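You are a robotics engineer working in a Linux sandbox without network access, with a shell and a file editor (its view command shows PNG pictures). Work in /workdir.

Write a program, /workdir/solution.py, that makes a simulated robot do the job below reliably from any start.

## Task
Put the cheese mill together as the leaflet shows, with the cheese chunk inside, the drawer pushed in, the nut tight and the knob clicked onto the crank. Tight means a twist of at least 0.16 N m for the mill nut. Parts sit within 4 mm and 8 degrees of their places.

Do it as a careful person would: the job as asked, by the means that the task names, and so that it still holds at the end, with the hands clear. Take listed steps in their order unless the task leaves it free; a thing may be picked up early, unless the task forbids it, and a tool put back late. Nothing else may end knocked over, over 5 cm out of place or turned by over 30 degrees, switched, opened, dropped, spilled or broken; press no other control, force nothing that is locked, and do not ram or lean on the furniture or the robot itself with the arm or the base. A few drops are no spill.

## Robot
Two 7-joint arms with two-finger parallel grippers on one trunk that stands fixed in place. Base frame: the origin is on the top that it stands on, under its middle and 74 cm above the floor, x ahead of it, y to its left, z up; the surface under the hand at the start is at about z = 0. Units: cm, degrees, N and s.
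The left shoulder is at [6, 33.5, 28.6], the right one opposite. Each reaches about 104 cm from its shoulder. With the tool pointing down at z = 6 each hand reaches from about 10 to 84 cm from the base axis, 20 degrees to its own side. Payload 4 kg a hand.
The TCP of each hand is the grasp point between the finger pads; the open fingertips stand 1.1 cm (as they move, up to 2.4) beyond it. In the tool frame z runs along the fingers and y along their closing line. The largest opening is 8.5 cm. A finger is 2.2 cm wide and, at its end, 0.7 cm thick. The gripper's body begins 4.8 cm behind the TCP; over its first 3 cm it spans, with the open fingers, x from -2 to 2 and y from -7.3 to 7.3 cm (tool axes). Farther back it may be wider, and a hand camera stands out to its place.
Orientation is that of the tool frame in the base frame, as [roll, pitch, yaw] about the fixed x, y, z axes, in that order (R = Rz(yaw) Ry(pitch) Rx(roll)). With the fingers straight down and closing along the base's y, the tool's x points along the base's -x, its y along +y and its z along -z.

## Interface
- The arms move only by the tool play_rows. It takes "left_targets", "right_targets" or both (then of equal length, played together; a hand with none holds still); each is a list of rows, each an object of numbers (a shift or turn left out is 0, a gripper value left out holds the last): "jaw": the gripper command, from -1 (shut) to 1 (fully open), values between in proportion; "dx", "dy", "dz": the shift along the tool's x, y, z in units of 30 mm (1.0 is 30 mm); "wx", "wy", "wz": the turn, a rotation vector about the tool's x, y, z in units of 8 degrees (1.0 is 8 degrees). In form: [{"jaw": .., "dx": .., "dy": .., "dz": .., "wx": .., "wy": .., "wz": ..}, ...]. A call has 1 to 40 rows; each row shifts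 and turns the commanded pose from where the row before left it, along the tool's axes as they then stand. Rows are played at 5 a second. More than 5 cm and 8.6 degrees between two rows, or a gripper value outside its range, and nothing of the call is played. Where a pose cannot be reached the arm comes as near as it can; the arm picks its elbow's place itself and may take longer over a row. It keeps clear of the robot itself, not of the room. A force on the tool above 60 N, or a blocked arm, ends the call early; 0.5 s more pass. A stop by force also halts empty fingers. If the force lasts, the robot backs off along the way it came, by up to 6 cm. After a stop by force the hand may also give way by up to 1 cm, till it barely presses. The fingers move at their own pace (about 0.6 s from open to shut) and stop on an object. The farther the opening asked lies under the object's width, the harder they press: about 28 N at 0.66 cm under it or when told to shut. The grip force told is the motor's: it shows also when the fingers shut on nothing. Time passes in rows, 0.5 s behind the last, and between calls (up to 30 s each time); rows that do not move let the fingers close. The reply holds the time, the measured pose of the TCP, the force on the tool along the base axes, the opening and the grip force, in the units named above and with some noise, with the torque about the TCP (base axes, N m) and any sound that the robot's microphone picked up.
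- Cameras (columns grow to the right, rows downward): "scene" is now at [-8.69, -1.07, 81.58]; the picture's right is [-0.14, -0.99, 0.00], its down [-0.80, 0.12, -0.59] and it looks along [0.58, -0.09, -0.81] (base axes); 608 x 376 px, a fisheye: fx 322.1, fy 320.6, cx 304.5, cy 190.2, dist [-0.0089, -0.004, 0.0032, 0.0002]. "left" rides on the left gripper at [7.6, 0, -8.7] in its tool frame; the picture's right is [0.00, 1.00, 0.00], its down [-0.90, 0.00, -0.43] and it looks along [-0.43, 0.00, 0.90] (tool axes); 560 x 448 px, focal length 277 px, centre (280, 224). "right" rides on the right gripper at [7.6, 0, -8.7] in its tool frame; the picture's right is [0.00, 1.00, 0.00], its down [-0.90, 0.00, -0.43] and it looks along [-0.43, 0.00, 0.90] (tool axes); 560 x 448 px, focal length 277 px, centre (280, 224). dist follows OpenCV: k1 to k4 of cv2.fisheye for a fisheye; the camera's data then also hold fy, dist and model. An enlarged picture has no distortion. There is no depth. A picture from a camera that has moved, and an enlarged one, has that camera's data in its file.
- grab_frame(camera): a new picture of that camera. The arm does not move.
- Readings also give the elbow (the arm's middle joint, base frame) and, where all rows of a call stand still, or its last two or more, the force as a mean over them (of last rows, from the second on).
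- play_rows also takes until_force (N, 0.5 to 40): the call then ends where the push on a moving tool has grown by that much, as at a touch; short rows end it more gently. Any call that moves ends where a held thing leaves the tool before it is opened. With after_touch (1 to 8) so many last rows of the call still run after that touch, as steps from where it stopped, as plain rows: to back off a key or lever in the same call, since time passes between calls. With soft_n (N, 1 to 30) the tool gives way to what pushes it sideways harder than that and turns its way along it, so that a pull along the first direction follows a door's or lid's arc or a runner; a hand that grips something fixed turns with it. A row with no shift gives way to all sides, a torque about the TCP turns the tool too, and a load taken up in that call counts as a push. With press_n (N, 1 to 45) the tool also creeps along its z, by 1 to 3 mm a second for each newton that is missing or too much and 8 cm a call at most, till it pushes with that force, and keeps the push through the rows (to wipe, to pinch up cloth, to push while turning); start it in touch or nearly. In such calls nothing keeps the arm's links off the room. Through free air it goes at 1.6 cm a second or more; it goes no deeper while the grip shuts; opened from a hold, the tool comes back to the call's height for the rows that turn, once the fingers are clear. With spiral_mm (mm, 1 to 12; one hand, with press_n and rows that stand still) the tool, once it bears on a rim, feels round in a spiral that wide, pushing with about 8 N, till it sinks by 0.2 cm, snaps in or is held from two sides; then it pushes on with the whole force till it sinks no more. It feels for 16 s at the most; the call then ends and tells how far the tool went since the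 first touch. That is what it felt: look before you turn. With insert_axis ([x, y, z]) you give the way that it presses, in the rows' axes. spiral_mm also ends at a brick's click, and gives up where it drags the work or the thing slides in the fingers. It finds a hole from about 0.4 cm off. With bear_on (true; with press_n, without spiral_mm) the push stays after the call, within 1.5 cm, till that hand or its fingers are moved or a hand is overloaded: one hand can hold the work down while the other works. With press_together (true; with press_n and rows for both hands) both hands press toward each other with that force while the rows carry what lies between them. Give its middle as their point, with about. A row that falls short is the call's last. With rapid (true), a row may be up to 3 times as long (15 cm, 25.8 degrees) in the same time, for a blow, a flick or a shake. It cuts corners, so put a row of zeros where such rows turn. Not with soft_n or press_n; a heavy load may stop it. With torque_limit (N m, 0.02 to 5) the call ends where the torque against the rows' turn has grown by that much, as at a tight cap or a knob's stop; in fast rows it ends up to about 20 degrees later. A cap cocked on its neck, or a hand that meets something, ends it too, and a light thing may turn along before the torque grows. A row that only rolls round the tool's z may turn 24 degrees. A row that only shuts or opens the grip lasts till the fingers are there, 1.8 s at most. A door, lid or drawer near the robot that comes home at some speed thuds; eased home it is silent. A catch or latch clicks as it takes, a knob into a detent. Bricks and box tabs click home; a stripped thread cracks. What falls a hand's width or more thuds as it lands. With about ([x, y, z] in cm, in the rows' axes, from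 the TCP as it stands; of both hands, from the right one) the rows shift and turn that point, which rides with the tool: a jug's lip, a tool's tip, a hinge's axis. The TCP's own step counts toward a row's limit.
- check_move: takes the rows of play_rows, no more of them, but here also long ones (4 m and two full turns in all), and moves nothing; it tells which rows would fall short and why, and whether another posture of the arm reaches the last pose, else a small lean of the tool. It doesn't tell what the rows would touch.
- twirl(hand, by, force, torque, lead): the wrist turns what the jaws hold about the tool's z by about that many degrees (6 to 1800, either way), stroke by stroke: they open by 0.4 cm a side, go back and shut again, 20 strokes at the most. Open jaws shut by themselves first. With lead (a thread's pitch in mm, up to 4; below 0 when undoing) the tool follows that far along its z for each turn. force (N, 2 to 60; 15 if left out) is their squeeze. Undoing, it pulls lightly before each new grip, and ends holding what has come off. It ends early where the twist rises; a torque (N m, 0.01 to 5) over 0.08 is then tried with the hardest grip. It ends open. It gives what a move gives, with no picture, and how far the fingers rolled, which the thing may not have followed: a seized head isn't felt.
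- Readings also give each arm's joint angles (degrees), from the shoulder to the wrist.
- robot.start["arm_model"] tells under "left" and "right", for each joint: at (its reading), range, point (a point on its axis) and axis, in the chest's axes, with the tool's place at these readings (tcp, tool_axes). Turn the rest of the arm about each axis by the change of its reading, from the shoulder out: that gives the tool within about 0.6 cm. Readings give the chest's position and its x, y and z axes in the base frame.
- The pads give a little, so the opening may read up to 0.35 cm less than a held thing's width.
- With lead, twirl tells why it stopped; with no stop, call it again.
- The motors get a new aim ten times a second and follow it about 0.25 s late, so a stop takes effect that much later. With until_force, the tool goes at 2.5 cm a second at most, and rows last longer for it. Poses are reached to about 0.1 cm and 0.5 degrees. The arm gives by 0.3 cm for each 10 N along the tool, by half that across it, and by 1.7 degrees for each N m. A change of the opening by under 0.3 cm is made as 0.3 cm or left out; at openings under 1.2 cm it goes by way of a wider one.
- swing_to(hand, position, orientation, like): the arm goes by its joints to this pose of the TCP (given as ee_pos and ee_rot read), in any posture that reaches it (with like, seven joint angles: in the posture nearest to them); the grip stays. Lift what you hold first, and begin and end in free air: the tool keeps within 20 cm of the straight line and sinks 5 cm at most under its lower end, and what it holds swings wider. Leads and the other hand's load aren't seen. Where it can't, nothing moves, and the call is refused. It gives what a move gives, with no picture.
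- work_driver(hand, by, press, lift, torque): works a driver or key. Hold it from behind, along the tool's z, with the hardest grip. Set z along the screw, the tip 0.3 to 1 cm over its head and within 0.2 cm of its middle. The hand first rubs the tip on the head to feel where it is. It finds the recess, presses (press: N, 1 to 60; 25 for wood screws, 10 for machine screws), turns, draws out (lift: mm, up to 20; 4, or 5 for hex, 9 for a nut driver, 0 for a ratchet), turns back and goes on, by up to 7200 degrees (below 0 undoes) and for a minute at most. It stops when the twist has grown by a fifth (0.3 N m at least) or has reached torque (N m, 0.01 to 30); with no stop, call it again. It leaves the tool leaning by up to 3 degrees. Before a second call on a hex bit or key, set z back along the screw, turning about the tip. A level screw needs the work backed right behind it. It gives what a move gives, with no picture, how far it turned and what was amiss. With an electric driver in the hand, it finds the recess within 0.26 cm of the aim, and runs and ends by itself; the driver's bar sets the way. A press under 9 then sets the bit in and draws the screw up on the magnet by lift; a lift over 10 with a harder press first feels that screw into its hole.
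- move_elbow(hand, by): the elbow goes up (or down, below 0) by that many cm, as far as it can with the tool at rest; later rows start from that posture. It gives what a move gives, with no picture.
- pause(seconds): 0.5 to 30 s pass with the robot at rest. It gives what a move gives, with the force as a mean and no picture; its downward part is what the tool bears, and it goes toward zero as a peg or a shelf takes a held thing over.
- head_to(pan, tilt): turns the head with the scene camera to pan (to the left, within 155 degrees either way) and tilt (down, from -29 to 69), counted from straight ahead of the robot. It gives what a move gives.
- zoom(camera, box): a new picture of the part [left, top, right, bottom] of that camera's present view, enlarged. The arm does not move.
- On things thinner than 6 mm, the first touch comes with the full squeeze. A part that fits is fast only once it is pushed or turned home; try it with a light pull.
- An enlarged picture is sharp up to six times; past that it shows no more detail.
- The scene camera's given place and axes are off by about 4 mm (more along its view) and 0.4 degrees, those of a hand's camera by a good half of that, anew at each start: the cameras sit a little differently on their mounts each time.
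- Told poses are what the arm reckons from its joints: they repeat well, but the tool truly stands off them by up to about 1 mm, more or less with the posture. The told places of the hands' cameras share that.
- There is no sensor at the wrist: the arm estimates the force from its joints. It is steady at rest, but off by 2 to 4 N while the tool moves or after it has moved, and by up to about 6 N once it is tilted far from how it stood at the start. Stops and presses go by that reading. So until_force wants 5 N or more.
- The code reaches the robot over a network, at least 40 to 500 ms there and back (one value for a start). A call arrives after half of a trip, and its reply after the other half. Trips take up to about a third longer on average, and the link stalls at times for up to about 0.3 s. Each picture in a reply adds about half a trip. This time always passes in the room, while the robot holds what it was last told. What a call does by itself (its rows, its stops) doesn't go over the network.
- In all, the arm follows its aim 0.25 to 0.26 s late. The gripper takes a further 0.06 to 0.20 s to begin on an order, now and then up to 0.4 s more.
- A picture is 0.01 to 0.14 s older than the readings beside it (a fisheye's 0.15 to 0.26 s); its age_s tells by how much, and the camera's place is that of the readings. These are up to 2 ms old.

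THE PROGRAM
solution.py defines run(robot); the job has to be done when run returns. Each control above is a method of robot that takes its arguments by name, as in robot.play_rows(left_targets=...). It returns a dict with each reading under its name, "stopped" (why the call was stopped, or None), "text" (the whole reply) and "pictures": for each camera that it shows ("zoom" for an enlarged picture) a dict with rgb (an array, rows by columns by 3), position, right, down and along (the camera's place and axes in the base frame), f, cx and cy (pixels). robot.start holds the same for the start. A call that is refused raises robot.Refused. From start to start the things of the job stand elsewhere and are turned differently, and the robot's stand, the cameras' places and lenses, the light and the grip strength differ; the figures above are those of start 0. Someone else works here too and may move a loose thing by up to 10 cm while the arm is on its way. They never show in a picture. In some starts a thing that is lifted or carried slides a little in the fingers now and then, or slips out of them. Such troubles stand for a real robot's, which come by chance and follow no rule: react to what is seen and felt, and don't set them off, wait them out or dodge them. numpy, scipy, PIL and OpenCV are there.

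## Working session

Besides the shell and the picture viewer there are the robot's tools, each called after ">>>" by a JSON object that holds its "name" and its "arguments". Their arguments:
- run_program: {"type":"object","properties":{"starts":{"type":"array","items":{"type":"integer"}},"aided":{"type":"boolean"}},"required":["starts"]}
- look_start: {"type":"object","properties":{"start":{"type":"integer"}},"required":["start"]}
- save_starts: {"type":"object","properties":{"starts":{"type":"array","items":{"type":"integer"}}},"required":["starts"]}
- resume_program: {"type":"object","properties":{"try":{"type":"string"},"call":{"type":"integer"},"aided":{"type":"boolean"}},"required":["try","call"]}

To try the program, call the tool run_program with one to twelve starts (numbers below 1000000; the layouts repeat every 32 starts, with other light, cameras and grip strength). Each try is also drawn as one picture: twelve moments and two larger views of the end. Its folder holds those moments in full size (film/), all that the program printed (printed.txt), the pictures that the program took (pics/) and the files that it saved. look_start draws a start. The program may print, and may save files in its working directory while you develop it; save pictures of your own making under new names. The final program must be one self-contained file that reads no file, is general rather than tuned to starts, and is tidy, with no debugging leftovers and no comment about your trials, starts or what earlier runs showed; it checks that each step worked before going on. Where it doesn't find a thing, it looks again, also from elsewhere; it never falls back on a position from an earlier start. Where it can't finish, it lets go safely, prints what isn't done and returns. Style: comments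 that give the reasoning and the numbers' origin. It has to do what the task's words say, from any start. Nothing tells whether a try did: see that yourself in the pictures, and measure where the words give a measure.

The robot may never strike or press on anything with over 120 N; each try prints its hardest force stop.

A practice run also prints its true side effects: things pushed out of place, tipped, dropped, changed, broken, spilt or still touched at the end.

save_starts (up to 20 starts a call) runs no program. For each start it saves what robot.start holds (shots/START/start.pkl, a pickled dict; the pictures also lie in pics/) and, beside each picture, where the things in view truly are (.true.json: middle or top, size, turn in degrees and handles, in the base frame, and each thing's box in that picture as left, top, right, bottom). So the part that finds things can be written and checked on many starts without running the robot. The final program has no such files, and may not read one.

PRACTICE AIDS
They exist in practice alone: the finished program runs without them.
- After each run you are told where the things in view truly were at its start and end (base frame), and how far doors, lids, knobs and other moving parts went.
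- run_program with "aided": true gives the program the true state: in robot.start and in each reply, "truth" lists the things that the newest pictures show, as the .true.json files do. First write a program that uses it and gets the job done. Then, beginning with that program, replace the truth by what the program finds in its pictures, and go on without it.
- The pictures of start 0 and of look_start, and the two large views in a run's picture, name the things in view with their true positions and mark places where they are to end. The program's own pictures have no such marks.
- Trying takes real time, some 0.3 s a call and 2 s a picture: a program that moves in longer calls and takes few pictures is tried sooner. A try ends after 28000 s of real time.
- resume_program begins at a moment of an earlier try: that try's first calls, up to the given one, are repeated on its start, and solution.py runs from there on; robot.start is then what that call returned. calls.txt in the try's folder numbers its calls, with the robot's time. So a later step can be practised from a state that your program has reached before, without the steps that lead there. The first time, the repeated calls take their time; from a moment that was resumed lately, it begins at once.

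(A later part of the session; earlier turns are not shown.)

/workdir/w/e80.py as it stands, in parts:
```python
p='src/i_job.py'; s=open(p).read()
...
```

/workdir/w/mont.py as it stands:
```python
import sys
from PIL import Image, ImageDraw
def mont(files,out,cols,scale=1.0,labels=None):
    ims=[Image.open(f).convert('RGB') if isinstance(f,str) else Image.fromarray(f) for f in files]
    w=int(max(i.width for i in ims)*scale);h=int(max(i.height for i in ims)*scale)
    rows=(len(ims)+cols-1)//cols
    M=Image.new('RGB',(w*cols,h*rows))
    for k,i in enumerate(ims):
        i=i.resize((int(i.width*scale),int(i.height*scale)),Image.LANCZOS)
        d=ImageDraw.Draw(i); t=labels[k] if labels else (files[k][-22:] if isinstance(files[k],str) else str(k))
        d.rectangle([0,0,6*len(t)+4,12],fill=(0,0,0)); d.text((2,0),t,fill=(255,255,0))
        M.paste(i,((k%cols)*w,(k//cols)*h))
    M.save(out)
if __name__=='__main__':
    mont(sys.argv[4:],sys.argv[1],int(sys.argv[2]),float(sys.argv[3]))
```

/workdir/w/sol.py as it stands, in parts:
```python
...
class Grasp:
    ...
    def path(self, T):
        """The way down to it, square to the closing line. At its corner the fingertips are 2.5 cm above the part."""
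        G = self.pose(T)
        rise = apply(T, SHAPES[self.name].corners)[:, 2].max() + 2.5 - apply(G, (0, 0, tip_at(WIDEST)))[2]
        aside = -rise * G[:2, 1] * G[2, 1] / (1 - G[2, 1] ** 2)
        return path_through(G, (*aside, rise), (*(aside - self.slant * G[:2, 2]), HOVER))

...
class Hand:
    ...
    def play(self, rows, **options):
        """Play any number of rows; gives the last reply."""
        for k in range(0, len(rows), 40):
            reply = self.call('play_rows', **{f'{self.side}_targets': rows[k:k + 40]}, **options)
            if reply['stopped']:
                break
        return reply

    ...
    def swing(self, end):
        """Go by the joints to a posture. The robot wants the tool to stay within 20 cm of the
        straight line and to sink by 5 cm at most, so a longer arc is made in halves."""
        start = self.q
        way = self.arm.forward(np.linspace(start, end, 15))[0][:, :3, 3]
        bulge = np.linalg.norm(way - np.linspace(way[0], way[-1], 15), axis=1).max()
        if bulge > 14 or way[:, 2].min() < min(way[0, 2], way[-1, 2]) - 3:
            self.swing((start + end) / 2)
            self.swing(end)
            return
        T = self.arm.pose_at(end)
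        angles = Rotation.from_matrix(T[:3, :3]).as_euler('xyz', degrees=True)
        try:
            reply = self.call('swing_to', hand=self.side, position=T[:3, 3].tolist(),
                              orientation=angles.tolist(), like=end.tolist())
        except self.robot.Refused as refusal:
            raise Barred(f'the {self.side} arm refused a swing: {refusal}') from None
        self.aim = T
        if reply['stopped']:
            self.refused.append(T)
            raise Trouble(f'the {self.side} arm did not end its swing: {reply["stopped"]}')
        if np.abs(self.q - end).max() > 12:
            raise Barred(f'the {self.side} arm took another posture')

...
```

>>> {"name": "run_program", "arguments": {"starts": [332,326,336,349,367,369]}}

```text
start 332: the program ran to its end; ended at 823 s after 360 calls; force stops 0; side effects: none; picture: runs/065_start332/film.png
truly, at the start (base frame, cm): mill drawer middle [18.5, 33.8, 1.7], turned -53.0 degrees; grating disc middle [23.9, 9.5, 0.8], turned -68.0 degrees; cheese chunk middle [47.5, 20.1, 1.7], turned 55.0 degrees; mill barrel middle [30.4, 24.8, 3.5], turned 104.0 degrees; press plate middle [44.6, -10.2, 3.3], turned 68.0 degrees; mill lid middle [42.9, -21.1, 1.3], turned 88.0 degrees; mill crank middle [27.2, -18.6, 0.9], turned 13.0 degrees; crank knob middle [26.4, -26.4, 1.3], turned 19.0 degrees; mill nut middle [13.1, -8.6, 0.7], turned 115.0 degrees; leaflet middle [60.8, -8.4, 13.3], turned -91.0 degrees
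truly, at the end (base frame, cm): mill drawer middle [31.5, -5.1, 2.7], turned -90.0 degrees; grating disc middle [33.0, -5.0, 6.6], turned -98.0 degrees; cheese chunk middle [33.0, -7.0, 7.7], turned -90.0 degrees; mill barrel middle [33.0, -5.0, 9.5], turned 23.0 degrees; press plate middle [33.0, -5.0, 12.7], turned 89.0 degrees; mill lid middle [33.1, -5.1, 13.7], turned 103.0 degrees; mill crank middle [33.0, -8.3, 15.9], turned -91.0 degrees; crank knob middle [33.0, -12.2, 17.0], turned 28.0 degrees; mill nut middle [33.0, -5.0, 16.8], turned 145.0 degrees
The mill is put together.

start 326: the program ran to its end; ended at 893 s after 436 calls; force stops 0; side effects: none; picture: runs/065_start326/film.png
truly, at the start (base frame, cm): mill drawer middle [25.9, 17.8, 1.7], turned 24.0 degrees; grating disc middle [28.1, 36.2, 0.8], turned 3.0 degrees; cheese chunk middle [46.8, 2.6, 1.7], turned -88.0 degrees; mill barrel middle [42.1, 19.7, 3.5], turned -30.0 degrees; press plate middle [34.9, -17.0, 3.3], turned 45.0 degrees; mill lid middle [13.9, -8.5, 1.3], turned -135.0 degrees; mill crank middle [17.9, -27.8, 0.9], turned 130.0 degrees; crank knob middle [27.6, -37.3, 1.3], turned -71.0 degrees; mill nut middle [16.2, 13.0, 0.7], turned 81.0 degrees; leaflet middle [60.7, -1.7, 13.3], turned -88.0 degrees
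truly, at the end (base frame, cm): mill drawer middle [31.5, 0.0, 2.7], turned -90.0 degrees; grating disc middle [33.1, 0.0, 6.6], turned 23.0 degrees; cheese chunk middle [33.0, -2.0, 7.7], turned -90.0 degrees; mill barrel middle [33.0, 0.1, 9.5], turned -60.0 degrees; press plate middle [33.0, 0.0, 12.7], turned 29.0 degrees; mill lid middle [33.1, 0.1, 13.7], turned 150.0 degrees; mill crank middle [32.9, -3.4, 15.9], turned -92.0 degrees; crank knob middle [32.8, -7.3, 17.0], turned 28.0 degrees; mill nut middle [33.0, 0.0, 16.8], turned 52.0 degrees
Trying again: the barrel has slid too far between the pads.
Trying again: the barrel slipped out of the fingers.
The mill is put together.

start 336: the program ran to its end; ended at 871 s after 384 calls; force stops 0; side effects: none; picture: runs/065_start336/film.png
truly, at the start (base frame, cm): mill drawer middle [70.3, 14.9, 1.7], turned 5.0 degrees; grating disc middle [75.9, -7.2, 0.8], turned -96.0 degrees; cheese chunk middle [73.1, -15.8, 1.7], turned 164.0 degrees; mill barrel middle [80.4, 4.5, 3.5], turned -6.0 degrees; press plate middle [42.4, 3.5, 3.3], turned 30.0 degrees; mill lid middle [57.1, 17.4, 1.3], turned 94.0 degrees; mill crank middle [55.9, -13.4, 0.9], turned 148.0 degrees; crank knob middle [44.2, -8.3, 1.3], turned 146.0 degrees; mill nut middle [26.5, 15.3, 0.7], turned -132.0 degrees; leaflet middle [61.7, -29.9, 13.3], turned -179.0 degrees
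truly, at the end (base frame, cm): grating disc middle [60.0, -3.1, 6.6], turned -127.0 degrees; cheese chunk middle [57.9, -3.0, 7.7], turned 180.0 degrees; mill barrel middle [60.0, -3.1, 9.5], turned -3.0 degrees; press plate middle [60.0, -3.0, 12.7], turned 1.0 degrees; mill lid middle [60.0, -3.1, 13.7], turned 64.0 degrees; mill crank middle [56.7, -3.1, 15.9], turned -179.0 degrees; crank knob middle [52.8, -3.1, 17.0], turned 136.0 degrees; mill nut middle [60.0, -3.0, 16.8], turned -177.0 degrees
The mill is put together.

start 349: the program ran to its end; ended at 926 s after 432 calls; force stops 0; side effects: none; picture: runs/065_start349/film.png
truly, at the start (base frame, cm): mill drawer middle [20.1, 14.4, 1.7], turned -47.0 degrees; grating disc middle [31.9, 31.0, 0.8], turned -53.0 degrees; cheese chunk middle [32.0, 16.1, 1.7], turned -2.0 degrees; mill barrel middle [17.4, 30.7, 3.5], turned 135.0 degrees; press plate middle [23.5, -13.5, 3.3], turned 24.0 degrees; mill lid middle [35.2, -32.6, 1.3], turned -137.0 degrees; mill crank middle [16.6, -27.6, 0.9], turned -84.0 degrees; crank knob middle [43.5, -4.2, 1.3], turned 65.0 degrees; mill nut middle [14.8, 0.4, 0.7], turned 123.0 degrees; leaflet middle [58.0, -10.4, 13.3], turned -90.0 degrees
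truly, at the end (base frame, cm): mill drawer middle [31.5, 0.0, 2.7], turned -90.0 degrees; grating disc middle [32.9, 0.0, 6.6], turned -66.0 degrees; mill barrel middle [33.0, 0.0, 9.5], turned 135.0 degrees; press plate middle [33.0, 0.0, 12.7], turned -30.0 degrees; mill lid middle [33.0, 0.0, 13.7], turned -122.0 degrees; mill crank middle [33.0, -3.4, 15.9], turned -89.0 degrees; crank knob middle [33.1, -7.3, 17.0], turned -30.0 degrees; mill nut middle [33.0, 0.0, 16.8], turned 92.0 degrees
The mill is put together.

start 367: the program ran to its end; ended at 930 s after 429 calls; force stops 0; side effects: none; picture: runs/065_start367/film.png
truly, at the start (base frame, cm): mill drawer middle [38.2, -9.1, 1.7], turned 168.0 degrees; grating disc middle [17.5, 15.4, 0.8], turned 170.0 degrees; cheese chunk middle [8.9, 2.3, 1.7], turned 41.0 degrees; mill barrel middle [36.5, 17.2, 3.5], turned 2.0 degrees; press plate middle [31.6, -21.5, 3.3], turned 90.0 degrees; mill lid middle [32.4, -34.1, 1.3], turned 94.0 degrees; mill crank middle [10.2, -22.4, 0.9], turned -96.0 degrees; crank knob middle [17.0, -3.3, 1.3], turned 77.0 degrees; mill nut middle [22.8, -28.9, 0.7], turned 129.0 degrees; leaflet middle [53.8, -10.1, 13.3], turned -89.0 degrees
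truly, at the end (base frame, cm): mill drawer middle [26.5, -4.9, 2.7], turned -90.0 degrees; grating disc middle [28.0, -5.1, 6.6], turned -145.0 degrees; cheese chunk middle [28.1, -7.0, 7.7], turned -90.0 degrees; mill barrel middle [27.9, -5.0, 9.5], turned 17.0 degrees; press plate middle [28.0, -5.0, 12.7], turned 90.0 degrees; mill lid middle [28.0, -5.0, 13.7], turned 107.0 degrees; mill crank middle [28.1, -8.3, 15.9], turned -90.0 degrees; crank knob middle [28.1, -12.2, 17.0], turned 47.0 degrees; mill nut middle [28.0, -5.0, 16.8], turned 142.0 degrees
The mill is put together.

start 369: the program ran to its end; ended at 951 s after 482 calls; force stops 0; side effects: none; picture: runs/065_start369/film.png
truly, at the start (base frame, cm): mill drawer middle [42.5, -4.7, 1.7], turned -169.0 degrees; grating disc middle [13.8, 15.1, 0.8], turned 16.0 degrees; cheese chunk middle [21.3, 24.4, 1.7], turned 177.0 degrees; mill barrel middle [41.9, 32.2, 3.5], turned 171.0 degrees; press plate middle [12.5, -21.6, 3.3], turned -116.0 degrees; mill lid middle [29.0, -21.1, 1.3], turned 148.0 degrees; mill crank middle [10.8, -0.7, 0.9], turned -61.0 degrees; crank knob middle [32.2, -11.1, 1.3], turned 149.0 degrees; mill nut middle [26.3, -35.5, 0.7], turned -102.0 degrees; leaflet middle [60.8, -6.9, 13.3], turned -90.0 degrees
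truly, at the end (base frame, cm): mill drawer middle [31.5, -0.1, 2.7], turned -90.0 degrees; grating disc middle [33.0, 0.0, 6.6], turned -10.0 degrees; cheese chunk middle [33.0, -2.1, 7.7], turned -90.0 degrees; mill barrel middle [33.0, 0.0, 9.5], turned 141.0 degrees; press plate middle [33.0, 0.0, 12.7], turned -90.0 degrees; mill lid middle [33.0, 0.1, 13.7], turned 148.0 degrees; mill crank middle [33.0, -3.4, 15.9], turned -90.0 degrees; crank knob middle [33.0, -7.3, 17.0], turned -168.0 degrees; mill nut middle [33.0, 0.0, 16.8], turned -86.0 degrees
The mill is put together.
```

```bash
cd /workdir; cat > w/t81.py <<'E'
"""list the pictures of an unaided run with the call before (t81.py run)"""
import sys,glob,os
d=sys.argv[1]
calls=[l.split() for l in open(d+'/calls.txt')]
pics=sorted(os.path.basename(p) for p in glob.glob(d+'/pics/*.png') if not os.path.basename(p).startswith('000'))
shots=[c for c in calls if c[3] in('zoom','grab_frame')]
print(' '.join(f"{p[:-4]}@{c[1]}" for p,c in zip(pics,shots)))
E
python3 w/t81.py runs/065_start336; python3 w/t81.py runs/065_start349; ls runs/065_start336/film
```

```text
008_zoom@20.6 009_zoom@20.9 010_zoom@21.3 016_zoom@47.0 018_zoom@51.9 021_zoom@56.7 030_zoom@73.6 033_zoom@78.4 035_zoom@83.3 042_right@95.5 050_left@113.1 051_zoom@114.0 054_zoom@117.6 058_left@121.1 062_left@127.8 065_zoom@132.7 069_zoom@137.6 073_left@160.8 074_zoom@161.4 078_zoom@164.7 091_zoom@189.2 092_zoom@189.7 117_zoom@233.8 121_left@240.0 122_zoom@240.6 125_zoom@244.1 135_zoom@257.4 137_zoom@259.8 146_zoom@282.8 151_left@291.5 152_zoom@292.2 155_zoom@295.7 166_zoom@310.1 168_zoom@312.0 179_zoom@328.2 183_zoom@333.5 187_left@338.8 188_zoom@339.4 191_zoom@342.8 202_zoom@358.7 204_zoom@360.6 225_zoom@389.6 228_left@394.9 229_zoom@395.6 233_zoom@398.9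 241_zoom@410.5 243_zoom@412.3 252_zoom@430.4 255_left@435.4 256_zoom@435.9 259_zoom@439.1 269_zoom@452.1 271_zoom@453.8 282_zoom@470.1 287_left@475.9 288_zoom@476.5 291_zoom@480.0 306_zoom@496.6 308_zoom@498.3 318_zoom@515.7 324_right@530.2 325_zoom@530.6 328_zoom@533.8 336_zoom@544.8 338_zoom@546.3 362_zoom@758.6 366_right@769.7 367_zoom@770.5 370_zoom@774.1 386_zoom@798.6 388_zoom@801.4 396_zoom@818.4 400_right@828.3 401_zoom@828.6 404_zoom@831.9 412_zoom@843.3 414_zoom@844.8 427_zoom@864.7
008_zoom@19.6 009_zoom@19.9 010_zoom@20.2 015_zoom@44.3 018_zoom@49.1 020_zoom@53.8 028_zoom@68.7 030_zoom@73.4 033_zoom@78.3 037_right@83.6 042_right@92.2 043_zoom@92.6 046_zoom@95.7 051_right@102.2 055_right@106.0 058_zoom@109.7 062_zoom@114.2 066_right@125.0 067_zoom@125.9 071_zoom@129.1 080_zoom@140.2 082_zoom@143.0 093_right@158.9 094_zoom@159.9 098_zoom@163.0 109_zoom@178.4 110_zoom@178.8 133_zoom@226.1 137_left@234.9 138_zoom@235.8 141_zoom@239.1 151_zoom@251.1 153_zoom@252.7 168_zoom@279.3 173_left@284.3 174_zoom@285.1 177_zoom@288.3 187_zoom@313.8 189_zoom@315.4 195_zoom@326.8 199_zoom@332.0 205_right@348.9 206_zoom@349.4 209_zoom@352.6 220_zoom@367.1 222_zoom@368.9 235_zoom@388.2 238_right@392.6 239_zoom@393.2 242_zoom@396.6 252_zoom@408.7 254_zoom@410.3 263_zoom@427.8 266_right@433.8 267_zoom@434.8 270_zoom@438.0 285_zoom@454.9 287_zoom@456.6 299_zoom@472.9 304_left@489.7 305_zoom@490.1 308_zoom@493.4 320_zoom@507.4 322_zoom@508.9 336_zoom@523.6 339_left@528.3 340_zoom@529.1 343_zoom@532.3 353_zoom@544.9 355_zoom@546.3 380_zoom@750.4 385_right@774.3 386_zoom@775.0 389_zoom@778.5 396_zoom@788.6 398_zoom@791.3 406_right@803.8 409_zoom@809.5 412_zoom@814.6 419_left@835.0 420_zoom@835.6 423_zoom@839.1 431_zoom@854.2 433_zoom@856.9 442_zoom@870.4 446_right@880.2 447_zoom@880.5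 450_zoom@883.6 460_zoom@897.4 462_zoom@898.9 479_zoom@922.8
00_0s.png
01_47s.png
02_72s.png
03_103s.png
04_137s.png
05_187s.png
06_240s.png
07_304s.png
08_377s.png
09_496s.png
10_693s.png
11_871s.png
```

View /workdir/runs/065_start336/film.png

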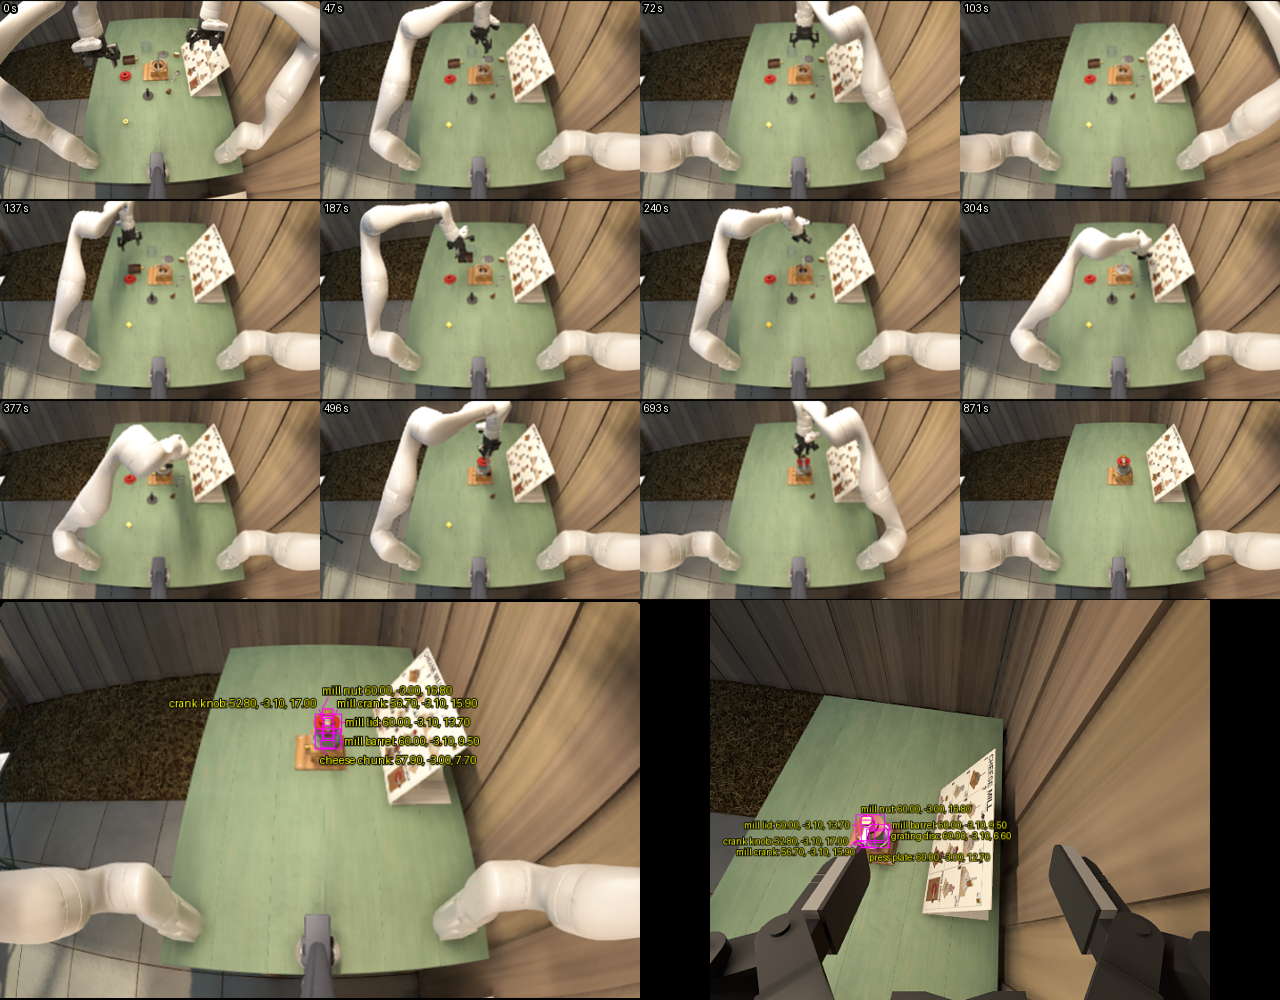

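```bash
cd /workdir && A=runs/065_start336/pics; B=runs/065_start349/pics; python3 w/mont.py /tmp/m.png 3 0.7 $A/117_zoom.png $A/225_zoom.png $A/318_zoom.png $B/199_zoom.png $B/235_zoom.png $B/252_zoom.png
```

```text
(no output)
```

View /tmp/m.png

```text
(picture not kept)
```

```bash
cd /workdir && cmp solution.py w/sol_065.py && echo same; ls runs | tail -8
```

```text
same
063_start300
064_start300
065_start326
065_start332
065_start336
065_start349
065_start367
065_start369
```

>>> {"name": "run_program", "arguments": {"starts": [379,373,394,414,416,435]}}

```text
start 379: the program ran to its end; ended at 976 s after 459 calls; force stops 0; side effects: none; picture: runs/066_start379/film.png
truly, at the start (base frame, cm): mill drawer middle [35.9, 19.2, 1.7], turned -149.0 degrees; grating disc middle [22.7, 19.9, 0.8], turned -22.0 degrees; cheese chunk middle [35.4, 31.8, 1.7], turned 86.0 degrees; mill barrel middle [38.3, 4.8, 3.5], turned -78.0 degrees; press plate middle [39.8, -21.1, 3.3], turned 29.0 degrees; mill lid middle [29.8, -50.7, 1.3], turned 103.0 degrees; mill crank middle [16.2, -14.9, 0.9], turned -53.0 degrees; crank knob middle [42.0, -33.5, 1.3], turned 163.0 degrees; mill nut middle [18.2, -32.0, 0.7], turned 131.0 degrees; leaflet middle [59.2, -9.1, 13.3], turned -94.0 degrees
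truly, at the end (base frame, cm): mill drawer middle [31.5, -10.0, 2.7], turned -90.0 degrees; grating disc middle [33.0, -9.9, 6.6], turned 24.0 degrees; mill barrel middle [33.0, -10.0, 9.5], turned -77.0 degrees; mill lid middle [33.0, -9.9, 13.7], turned 148.0 degrees; mill crank middle [33.1, -13.3, 15.9], turned -90.0 degrees; crank knob middle [33.1, -17.2, 17.0], turned 59.0 degrees; mill nut middle [33.0, -10.0, 16.8], turned 147.0 degrees
Trying again: the drawer slipped out of the fingers.
Trying again: the cheese slipped out of the fingers.
The mill is put together.

start 373: the program ran to its end; ended at 1034 s after 470 calls; force stops 0; side effects: none; picture: runs/066_start373/film.png
truly, at the start (base frame, cm): mill drawer middle [28.3, 36.6, 1.7], turned 143.0 degrees; grating disc middle [-3.4, 23.8, 0.8], turned -157.0 degrees; cheese chunk middle [34.3, -4.3, 1.7], turned -129.0 degrees; mill barrel middle [21.7, 20.6, 3.5], turned 145.0 degrees; press plate middle [27.5, -15.3, 3.3], turned 63.0 degrees; mill lid middle [32.0, -25.6, 1.3], turned 78.0 degrees; mill crank middle [4.6, -22.0, 0.9], turned -34.0 degrees; crank knob middle [14.5, -16.6, 1.3], turned -94.0 degrees; mill nut middle [9.8, 18.4, 0.7], turned -32.0 degrees; leaflet middle [50.7, 2.3, 13.3], turned -93.0 degrees
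truly, at the end (base frame, cm): mill drawer middle [21.5, 0.0, 2.7], turned -90.0 degrees; grating disc middle [23.1, 0.0, 6.6], turned -157.0 degrees; cheese chunk middle [23.0, -2.0, 7.7], turned -90.0 degrees; mill barrel middle [23.0, 0.1, 9.5], turned 100.0 degrees; press plate middle [23.0, -0.1, 12.7], turned 91.0 degrees; mill lid middle [23.0, 0.1, 13.7], turned 154.0 degrees; mill crank middle [23.0, -3.4, 15.9], turned -89.0 degrees; crank knob middle [23.1, -7.4, 17.0], turned 4.0 degrees; mill nut middle [23.0, 0.0, 16.8], turned -45.0 degrees
The mill is put together.

start 394: the program ran to its end; ended at 1295 s after 580 calls; force stops 0; side effects: none; picture: runs/066_start394/film.png
truly, at the start (base frame, cm): mill drawer middle [62.7, 13.4, 1.7], turned 42.0 degrees; grating disc middle [100.6, -6.5, 0.8], turned 87.0 degrees; cheese chunk middle [74.0, -12.3, 1.7], turned -47.0 degrees; mill barrel middle [75.7, 2.5, 3.5], turned 165.0 degrees; press plate middle [43.4, 6.7, 3.3], turned 129.0 degrees; mill lid middle [31.1, -7.5, 1.3], turned -82.0 degrees; mill crank middle [43.6, -10.9, 0.9], turned 6.0 degrees; crank knob middle [31.2, 13.8, 1.3], turned -135.0 degrees; mill nut middle [48.1, -2.8, 0.7], turned 126.0 degrees; leaflet middle [60.7, -30.8, 13.3], turned -177.0 degrees
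truly, at the end (base frame, cm): mill drawer middle [60.0, -1.5, 2.7], turned 180.0 degrees; grating disc middle [60.0, -3.0, 6.6], turned 105.0 degrees; cheese chunk middle [58.0, -3.0, 7.7], turned 180.0 degrees; mill barrel middle [60.0, -3.0, 9.5], turned 165.0 degrees; press plate middle [60.0, -3.0, 12.7], turned 119.0 degrees; mill lid middle [60.0, -3.0, 13.7], turned -82.0 degrees; mill crank middle [56.7, -3.0, 15.9], turned 179.0 degrees; crank knob middle [52.8, -3.0, 17.0], turned 101.0 degrees; mill nut middle [60.0, -3.0, 16.8], turned 146.0 degrees
Trying again: the disc slipped out of the fingers.
Trying again: the cheese slipped out of the fingers.
Trying again: the knob slipped out of the fingers.
The mill is put together.

start 414: the program ran to its end; ended at 922 s after 383 calls; force stops 0; side effects: none; picture: runs/066_start414/film.png
truly, at the start (base frame, cm): mill drawer middle [65.7, -15.3, 1.7], turned -69.0 degrees; grating disc middle [88.7, -19.5, 0.8], turned -173.0 degrees; cheese chunk middle [68.0, 17.7, 1.7], turned 6.0 degrees; mill barrel middle [81.5, -2.2, 3.5], turned 69.0 degrees; press plate middle [42.9, -1.9, 3.3], turned -14.0 degrees; mill lid middle [32.2, -7.2, 1.3], turned 9.0 degrees; mill crank middle [47.1, 15.7, 0.9], turned 17.0 degrees; crank knob middle [50.7, 5.4, 1.3], turned 51.0 degrees; mill nut middle [59.6, 16.2, 0.7], turned -115.0 degrees; leaflet middle [60.0, -30.9, 13.3], turned 180.0 degrees
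truly, at the end (base frame, cm): mill drawer middle [60.1, -1.5, 2.7], turned -180.0 degrees; grating disc middle [60.0, -2.9, 6.6], turned -173.0 degrees; cheese chunk middle [58.0, -2.9, 7.7], turned -180.0 degrees; mill barrel middle [60.0, -3.0, 9.5], turned 84.0 degrees; press plate middle [60.1, -3.0, 12.7], turned -62.0 degrees; mill lid middle [60.1, -3.0, 13.7], turned 9.0 degrees; mill crank middle [56.7, -2.9, 15.9], turned 178.0 degrees; crank knob middle [52.8, -2.8, 16.9], turned 141.0 degrees; mill nut middle [60.0, -3.0, 16.8], turned -56.0 degrees
The mill is put together.

start 416: the program ran to its end; ended at 926 s after 398 calls; force stops 0; side effects: none; picture: runs/066_start416/film.png
truly, at the start (base frame, cm): mill drawer middle [22.9, 34.4, 1.7], turned 159.0 degrees; grating disc middle [15.8, 8.4, 0.8], turned -26.0 degrees; cheese chunk middle [45.3, 22.1, 1.7], turned -104.0 degrees; mill barrel middle [32.5, 17.4, 3.5], turned -119.0 degrees; press plate middle [31.2, -24.2, 3.3], turned -63.0 degrees; mill lid middle [20.1, -21.2, 1.3], turned 32.0 degrees; mill crank middle [6.8, -15.0, 0.9], turned -84.0 degrees; crank knob middle [36.5, -15.2, 1.3], turned -46.0 degrees; mill nut middle [33.9, -33.7, 0.7], turned 7.0 degrees; leaflet middle [56.8, -5.8, 13.3], turned -98.0 degrees
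truly, at the end (base frame, cm): mill drawer middle [31.5, 0.0, 2.7], turned -90.0 degrees; grating disc middle [32.9, 0.0, 6.6], turned -55.0 degrees; cheese chunk middle [32.9, -1.9, 7.7], turned -90.0 degrees; mill barrel middle [33.0, 0.1, 9.5], turned -119.0 degrees; press plate middle [33.0, 0.1, 12.7], turned -90.0 degrees; mill lid middle [33.0, 0.1, 13.7], turned -13.0 degrees; mill crank middle [33.0, -3.3, 15.9], turned -90.0 degrees; crank knob middle [33.0, -7.2, 16.9], turned 74.0 degrees; mill nut middle [33.0, 0.0, 16.8], turned 45.0 degrees
The mill is put together.

start 435: the program ran to its end; ended at 1205 s after 554 calls; force stops 0; side effects: none; picture: runs/066_start435/film.png
truly, at the start (base frame, cm): mill drawer middle [64.6, 6.1, 1.7], turned 21.0 degrees; grating disc middle [76.3, -10.9, 0.8], turned 95.0 degrees; cheese chunk middle [91.8, 4.5, 1.7], turned -163.0 degrees; mill barrel middle [34.4, -8.6, 3.5], turned 41.0 degrees; press plate middle [27.9, 23.0, 3.3], turned -40.0 degrees; mill lid middle [18.8, 0.8, 1.3], turned 60.0 degrees; mill crank middle [38.1, 7.6, 0.9], turned 113.0 degrees; crank knob middle [39.4, 16.0, 1.3], turned 88.0 degrees; mill nut middle [51.3, -15.5, 0.7], turned -117.0 degrees; leaflet middle [44.0, -31.1, 13.3], turned 179.0 degrees
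truly, at the end (base frame, cm): mill drawer middle [49.9, -1.5, 2.7], turned 180.0 degrees; grating disc middle [50.0, -3.0, 6.6], turned 125.0 degrees; cheese chunk middle [48.0, -3.0, 7.7], turned -180.0 degrees; mill barrel middle [50.0, -3.0, 9.5], turned 121.0 degrees; press plate middle [50.0, -3.0, 12.7], turned -121.0 degrees; mill lid middle [50.0, -3.0, 13.7], turned 120.0 degrees; mill crank middle [46.7, -3.0, 15.9], turned 179.0 degrees; crank knob middle [42.8, -2.9, 17.0], turned -106.0 degrees; mill nut middle [50.0, -3.0, 16.8], turned -117.0 degrees
Trying again: the barrel slipped out of the fingers.
Trying again: the barrel slipped out of the fingers.
Trying again: the barrel slipped out of the fingers.
Trying again: the barrel slipped out of the fingers.
Trying again: the crank slipped out of the fingers.
Trying again: the knob slipped out of the fingers.
The mill is put together.
```

```bash
cd /workdir; python3 w/t81.py runs/066_start379; python3 w/t81.py runs/066_start435; ls runs/066_start435/film
```

```text
008_zoom@19.4 009_zoom@19.6 010_zoom@19.8 015_zoom@43.8 018_zoom@48.4 020_zoom@53.1 028_zoom@67.4 030_zoom@72.1 033_zoom@77.0 036_right@81.5 043_left@93.1 044_zoom@93.5 048_zoom@96.8 058_zoom@108.4 060_zoom@111.1 071_left@129.9 072_zoom@130.9 075_zoom@134.3 086_left@151.2 090_zoom@157.7 093_zoom@162.5 097_left@186.0 098_zoom@187.0 101_zoom@189.9 111_zoom@213.0 112_zoom@213.3 132_zoom@250.1 136_left@257.5 137_zoom@258.0 140_zoom@261.3 149_zoom@271.8 151_zoom@273.3 161_zoom@294.8 168_left@309.2 169_zoom@309.6 172_zoom@312.7 182_left@328.7 185_zoom@337.4 189_zoom@341.8 194_left@363.5 195_zoom@363.8 198_zoom@366.8 207_zoom@383.0 209_zoom@385.7 219_right@403.9 220_zoom@404.6 223_zoom@407.7 233_zoom@422.4 235_zoom@423.9 241_zoom@435.3 245_zoom@440.4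 248_right@447.8 249_zoom@448.4 252_zoom@451.5 261_zoom@463.2 263_zoom@464.7 278_zoom@485.4 281_right@489.6 282_zoom@490.0 285_zoom@493.4 293_zoom@503.5 295_zoom@505.0 304_zoom@521.9 307_right@530.0 308_zoom@530.8 312_zoom@533.8 324_zoom@549.4 326_zoom@550.9 340_zoom@568.0 345_left@581.7 346_zoom@582.2 349_zoom@585.5 360_zoom@598.7 362_zoom@600.1 375_zoom@614.8 378_left@621.3 379_zoom@621.9 383_zoom@624.9 390_zoom@633.7 392_zoom@636.4 400_left@649.9 401_zoom@650.3 404_zoom@653.3 415_zoom@665.1 417_zoom@666.5 436_zoom@864.7 440_zoom@875.1 445_left@887.7 446_zoom@888.3 449_zoom@891.7 459_zoom@906.8 462_zoom@909.5 470_zoom@923.1 474_right@932.9 475_zoom@933.2 478_zoom@936.6 486_zoom@946.8 488_zoom@948.2 505_zoom@972.5
008_zoom@20.5 009_zoom@20.9 010_zoom@21.3 015_zoom@45.5 018_zoom@50.4 021_zoom@55.3 029_zoom@69.9 031_zoom@74.8 034_zoom@79.6 040_left@94.2 046_left@100.6 047_zoom@101.6 050_zoom@105.2 061_zoom@126.3 062_zoom@126.9 085_zoom@167.2 089_left@173.1 090_zoom@173.9 093_zoom@177.4 108_zoom@194.2 110_zoom@195.9 120_zoom@217.9 126_right@231.4 127_zoom@231.9 130_zoom@235.5 140_zoom@252.4 142_zoom@254.2 153_zoom@270.6 158_zoom@276.1 161_right@282.2 162_zoom@282.9 165_zoom@286.2 174_right@299.4 177_zoom@304.2 181_zoom@309.6 184_right@322.4 185_zoom@323.2 189_zoom@326.4 201_left@349.0 204_zoom@354.0 207_zoom@358.9 212_left@373.9 213_zoom@374.6 216_zoom@377.9 224_zoom@399.6 226_zoom@402.6 236_left@419.0 237_zoom@420.4 240_zoom@423.8 249_left@436.8 252_zoom@441.6 255_zoom@446.9 260_right@468.7 261_zoom@470.3 264_zoom@473.7 274_right@489.0 277_zoom@493.5 280_zoom@499.0 286_left@519.7 287_zoom@520.5 290_zoom@523.9 299_zoom@537.1 302_zoom@538.9 323_zoom@566.8 326_left@572.8 327_zoom@573.4 330_zoom@577.5 339_zoom@591.5 341_zoom@593.3 350_zoom@611.0 353_zoom@617.7 357_left@628.4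 358_zoom@628.9 361_zoom@632.3 371_zoom@644.8 373_zoom@646.6 386_zoom@664.9 391_left@671.9 392_zoom@672.9 395_zoom@676.5 404_left@690.8 407_zoom@696.1 410_zoom@700.9 416_right@732.1 417_zoom@732.6 420_zoom@736.3 428_zoom@747.6 430_zoom@750.6 439_right@763.6 440_zoom@764.2 443_zoom@767.8 452_zoom@784.2 454_zoom@785.9 468_zoom@801.7 471_right@806.0 472_zoom@806.4 475_zoom@809.9 484_zoom@821.3 486_zoom@822.8 504_zoom@1022.1 508_left@1032.5 509_zoom@1033.4 512_zoom@1037.1 523_zoom@1057.9 532_left@1071.5 535_zoom@1076.4 538_zoom@1081.3 543_right@1101.9 544_zoom@1102.7 547_zoom@1106.6 557_zoom@1125.3 559_zoom@1128.2 568_zoom@1148.3 572_left@1158.0 573_zoom@1158.4 576_zoom@1161.8 584_zoom@1173.2 586_zoom@1174.8 606_zoom@1201.7
00_0s.png
01_64s.png
02_89s.png
03_131s.png
04_189s.png
05_276s.png
06_345s.png
07_482s.png
08_672s.png
09_955s.png
10_1060s.png
11_1205s.png
```

View /workdir/runs/066_start435/film.png

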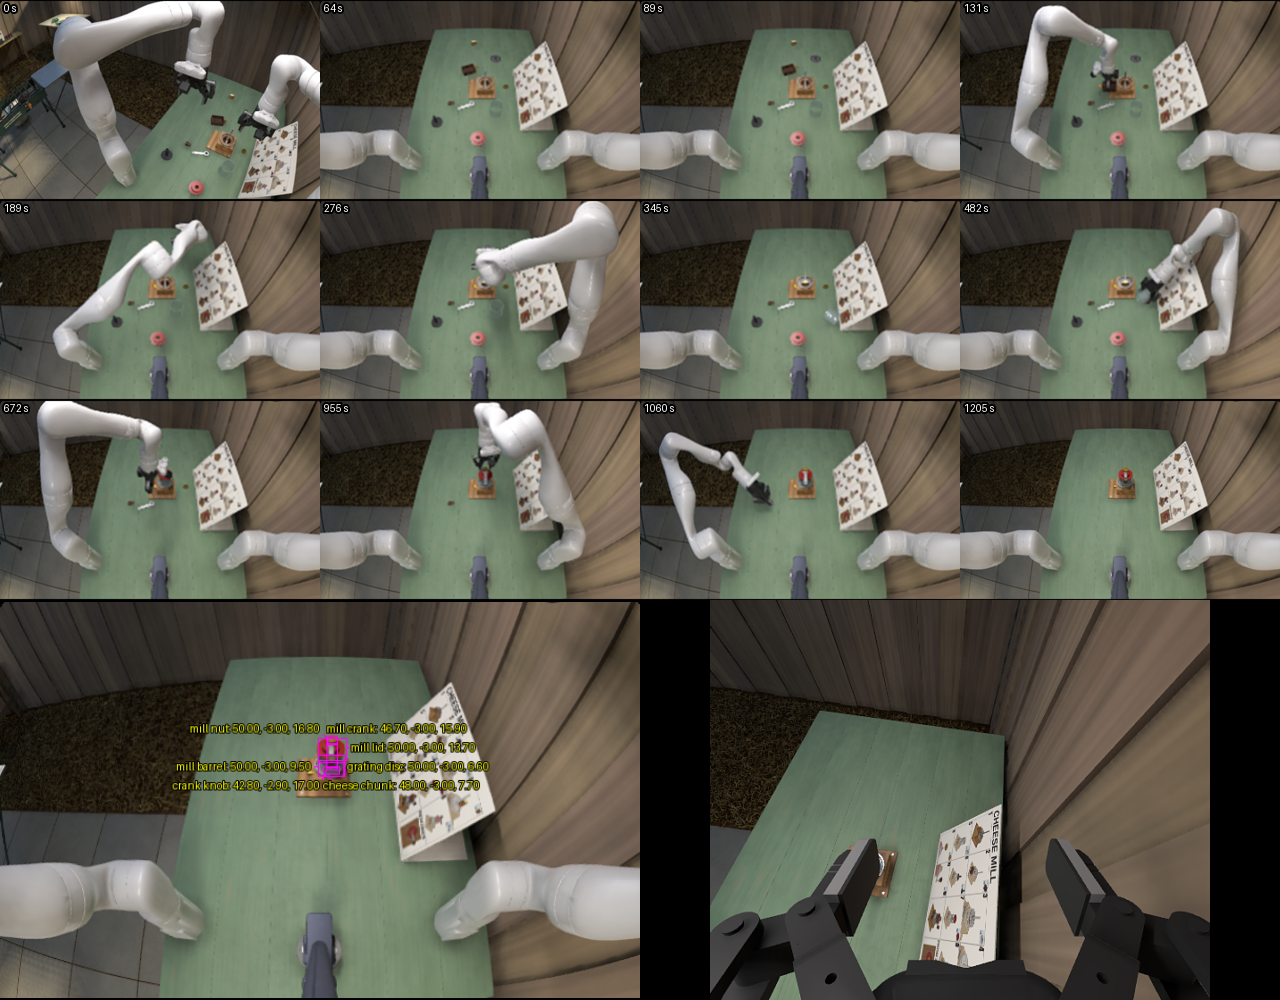

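```bash
cd /workdir && A=runs/066_start379/pics; B=runs/066_start435/pics; python3 w/mont.py /tmp/m.png 4 0.55 $A/245_zoom.png $A/278_zoom.png $A/304_zoom.png $A/324_zoom.png $B/165_zoom.png $B/189_zoom.png $B/240_zoom.png $B/264_zoom.png $B/216_zoom.png $B/226_zoom.png $B/290_zoom.png $B/323_zoom.png; awk '$2>284 && $2<492 {printf "%s:%s:%s ", $1,$2,$4}' runs/066_start435/calls.txt | sed 's/play_rows/p/g; s/swing_to/S/g; s/grab_frame/G/g'
```

```text
135:284.3:p 136:286.0:p 137:286.2:zoom 138:287.6:p 139:290.3:p 140:292.0:p 141:293.7:p 142:295.2:p 143:297.0:p 144:299.1:S 145:299.4:G 146:301.2:p 147:304.0:S 148:304.2:zoom 149:305.4:p 150:309.3:S 151:309.6:zoom 152:319.0:p 153:322.2:S 154:322.4:G 155:323.2:zoom 156:324.6:p 157:326.2:p 158:326.4:zoom 159:327.9:p 160:331.4:p 161:332.4:p 162:334.3:p 163:336.6:p 164:338.4:p 165:340.1:p 166:341.5:p 167:345.4:S 168:348.8:S 169:349.0:G 170:350.9:p 171:353.8:S 172:354.0:zoom 173:355.2:p 174:358.6:S 175:358.9:zoom 176:368.7:p 177:371.1:S 178:373.6:S 179:373.9:G 180:374.6:zoom 181:376.1:p 182:377.7:p 183:377.9:zoom 184:379.3:p 185:382.7:p 186:384.5:p 187:386.7:p 188:388.2:p 189:399.4:S 190:399.6:zoom 191:402.3:p 192:402.6:zoom 193:405.3:p 194:406.6:p 195:407.9:p 196:409.9:p 197:411.8:p 198:414.4:p 199:416.5:S 200:418.8:S 201:419.0:G 202:420.4:zoom 203:421.8:p 204:423.5:p 205:423.8:zoom 206:425.2:p 207:427.9:p 208:429.7:p 209:431.5:p 210:433.2:p 211:434.8:p 212:436.6:S 213:436.8:G 214:438.7:p 215:441.4:S 216:441.6:zoom 217:442.7:p 218:446.7:S 219:446.9:zoom 220:456.8:p 221:460.9:S 222:468.4:S 223:468.7:G 224:470.3:zoom 225:471.8:p 226:473.4:p 227:473.7:zoom 228:475.1:p 229:478.7:p 230:479.6:p 231:481.5:p 232:483.7:p 233:485.4:p 234:487.0:p 235:488.7:S 236:489.0:G 237:491.1:p 
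```

View /tmp/m.png

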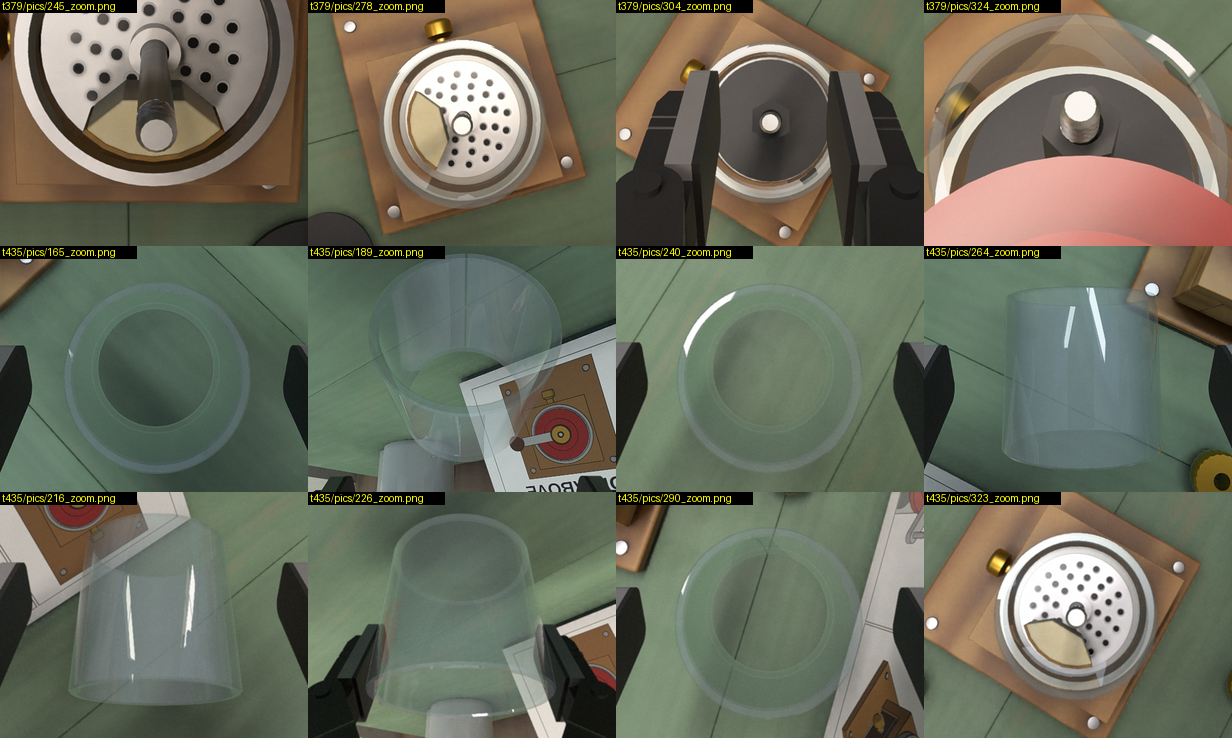

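```bash
cd /workdir && cmp solution.py runs/066_start435/solution.py && cmp solution.py runs/065_start332/solution.py && echo "identical to the tried file"; grep -nE '^\s*(import|from) ' solution.py; echo '-- files/debug'; grep -nE 'open\(|pickle|truth|imwrite|\.save\(|np\.load|log\(|TODO|breakpoint|time\.sleep' solution.py; echo '-- trial words'; grep -nEi '(#|""").*\b(trial|trials|run [0-9]+|start [0-9]+|starts [0-9]|earlier run|practice|was seen in|debug)\b' solution.py; echo '-- prints'; grep -n 'print(' solution.py; awk 'length>120' solution.py | wc -l; python3 -m pyflakes solution.py 2>&1 | head; ps aux | grep -v grep | grep mem.log; cat runs/06[56]_*/printed.txt | sort | uniq -c; cat $(for s in 336 349 367 369; do echo runs/065_start$s/printed.txt; done) runs/066_*/printed.txt | grep -c slipped
```

```text
identical to the tried file
9:import contextlib
10:import itertools
11:from dataclasses import dataclass
13:import cv2
14:import numpy as np
15:from scipy.optimize import least_squares
16:from scipy.spatial.distance import cdist
17:from scipy.spatial.transform import Rotation
1059:        from its own upper arm and from the other arm, which stands in the posture `beside`."""
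-- files/debug
526:# Colours as ranges of log(red / green), log(blue / green) and log(green), each less the
551:    L = np.log(cv2.GaussianBlur(rgb.astype(np.float32), (0, 0), 0.7) + 6)
-- trial words
-- prints
1668:                print(f'Looking again: {trouble}.')
2158:                print('No hand can reach to turn the crank back; going on.')
2242:            print(f'The {name} was felt to go home and is seen nowhere else; going on.')
2309:                print(f'Trying again: {trouble}.')
2334:                print(f'Trying again: {trouble}.')
2346:                print(f'While clearing away: {trouble}.')
2356:        print('The mill is put together.')
2358:        print(f'Stopped: {trouble}. Not done: {", ".join(ORDER[len(done):])}.')
0
python3.13: No module named pyflakes
     12 The mill is put together.
      1 Trying again: the barrel has slid too far between the pads.
      5 Trying again: the barrel slipped out of the fingers.
      2 Trying again: the cheese slipped out of the fingers.
      1 Trying again: the crank slipped out of the fingers.
      1 Trying again: the disc slipped out of the fingers.
      1 Trying again: the drawer slipped out of the fingers.
      2 Trying again: the knob slipped out of the fingers.
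11
```

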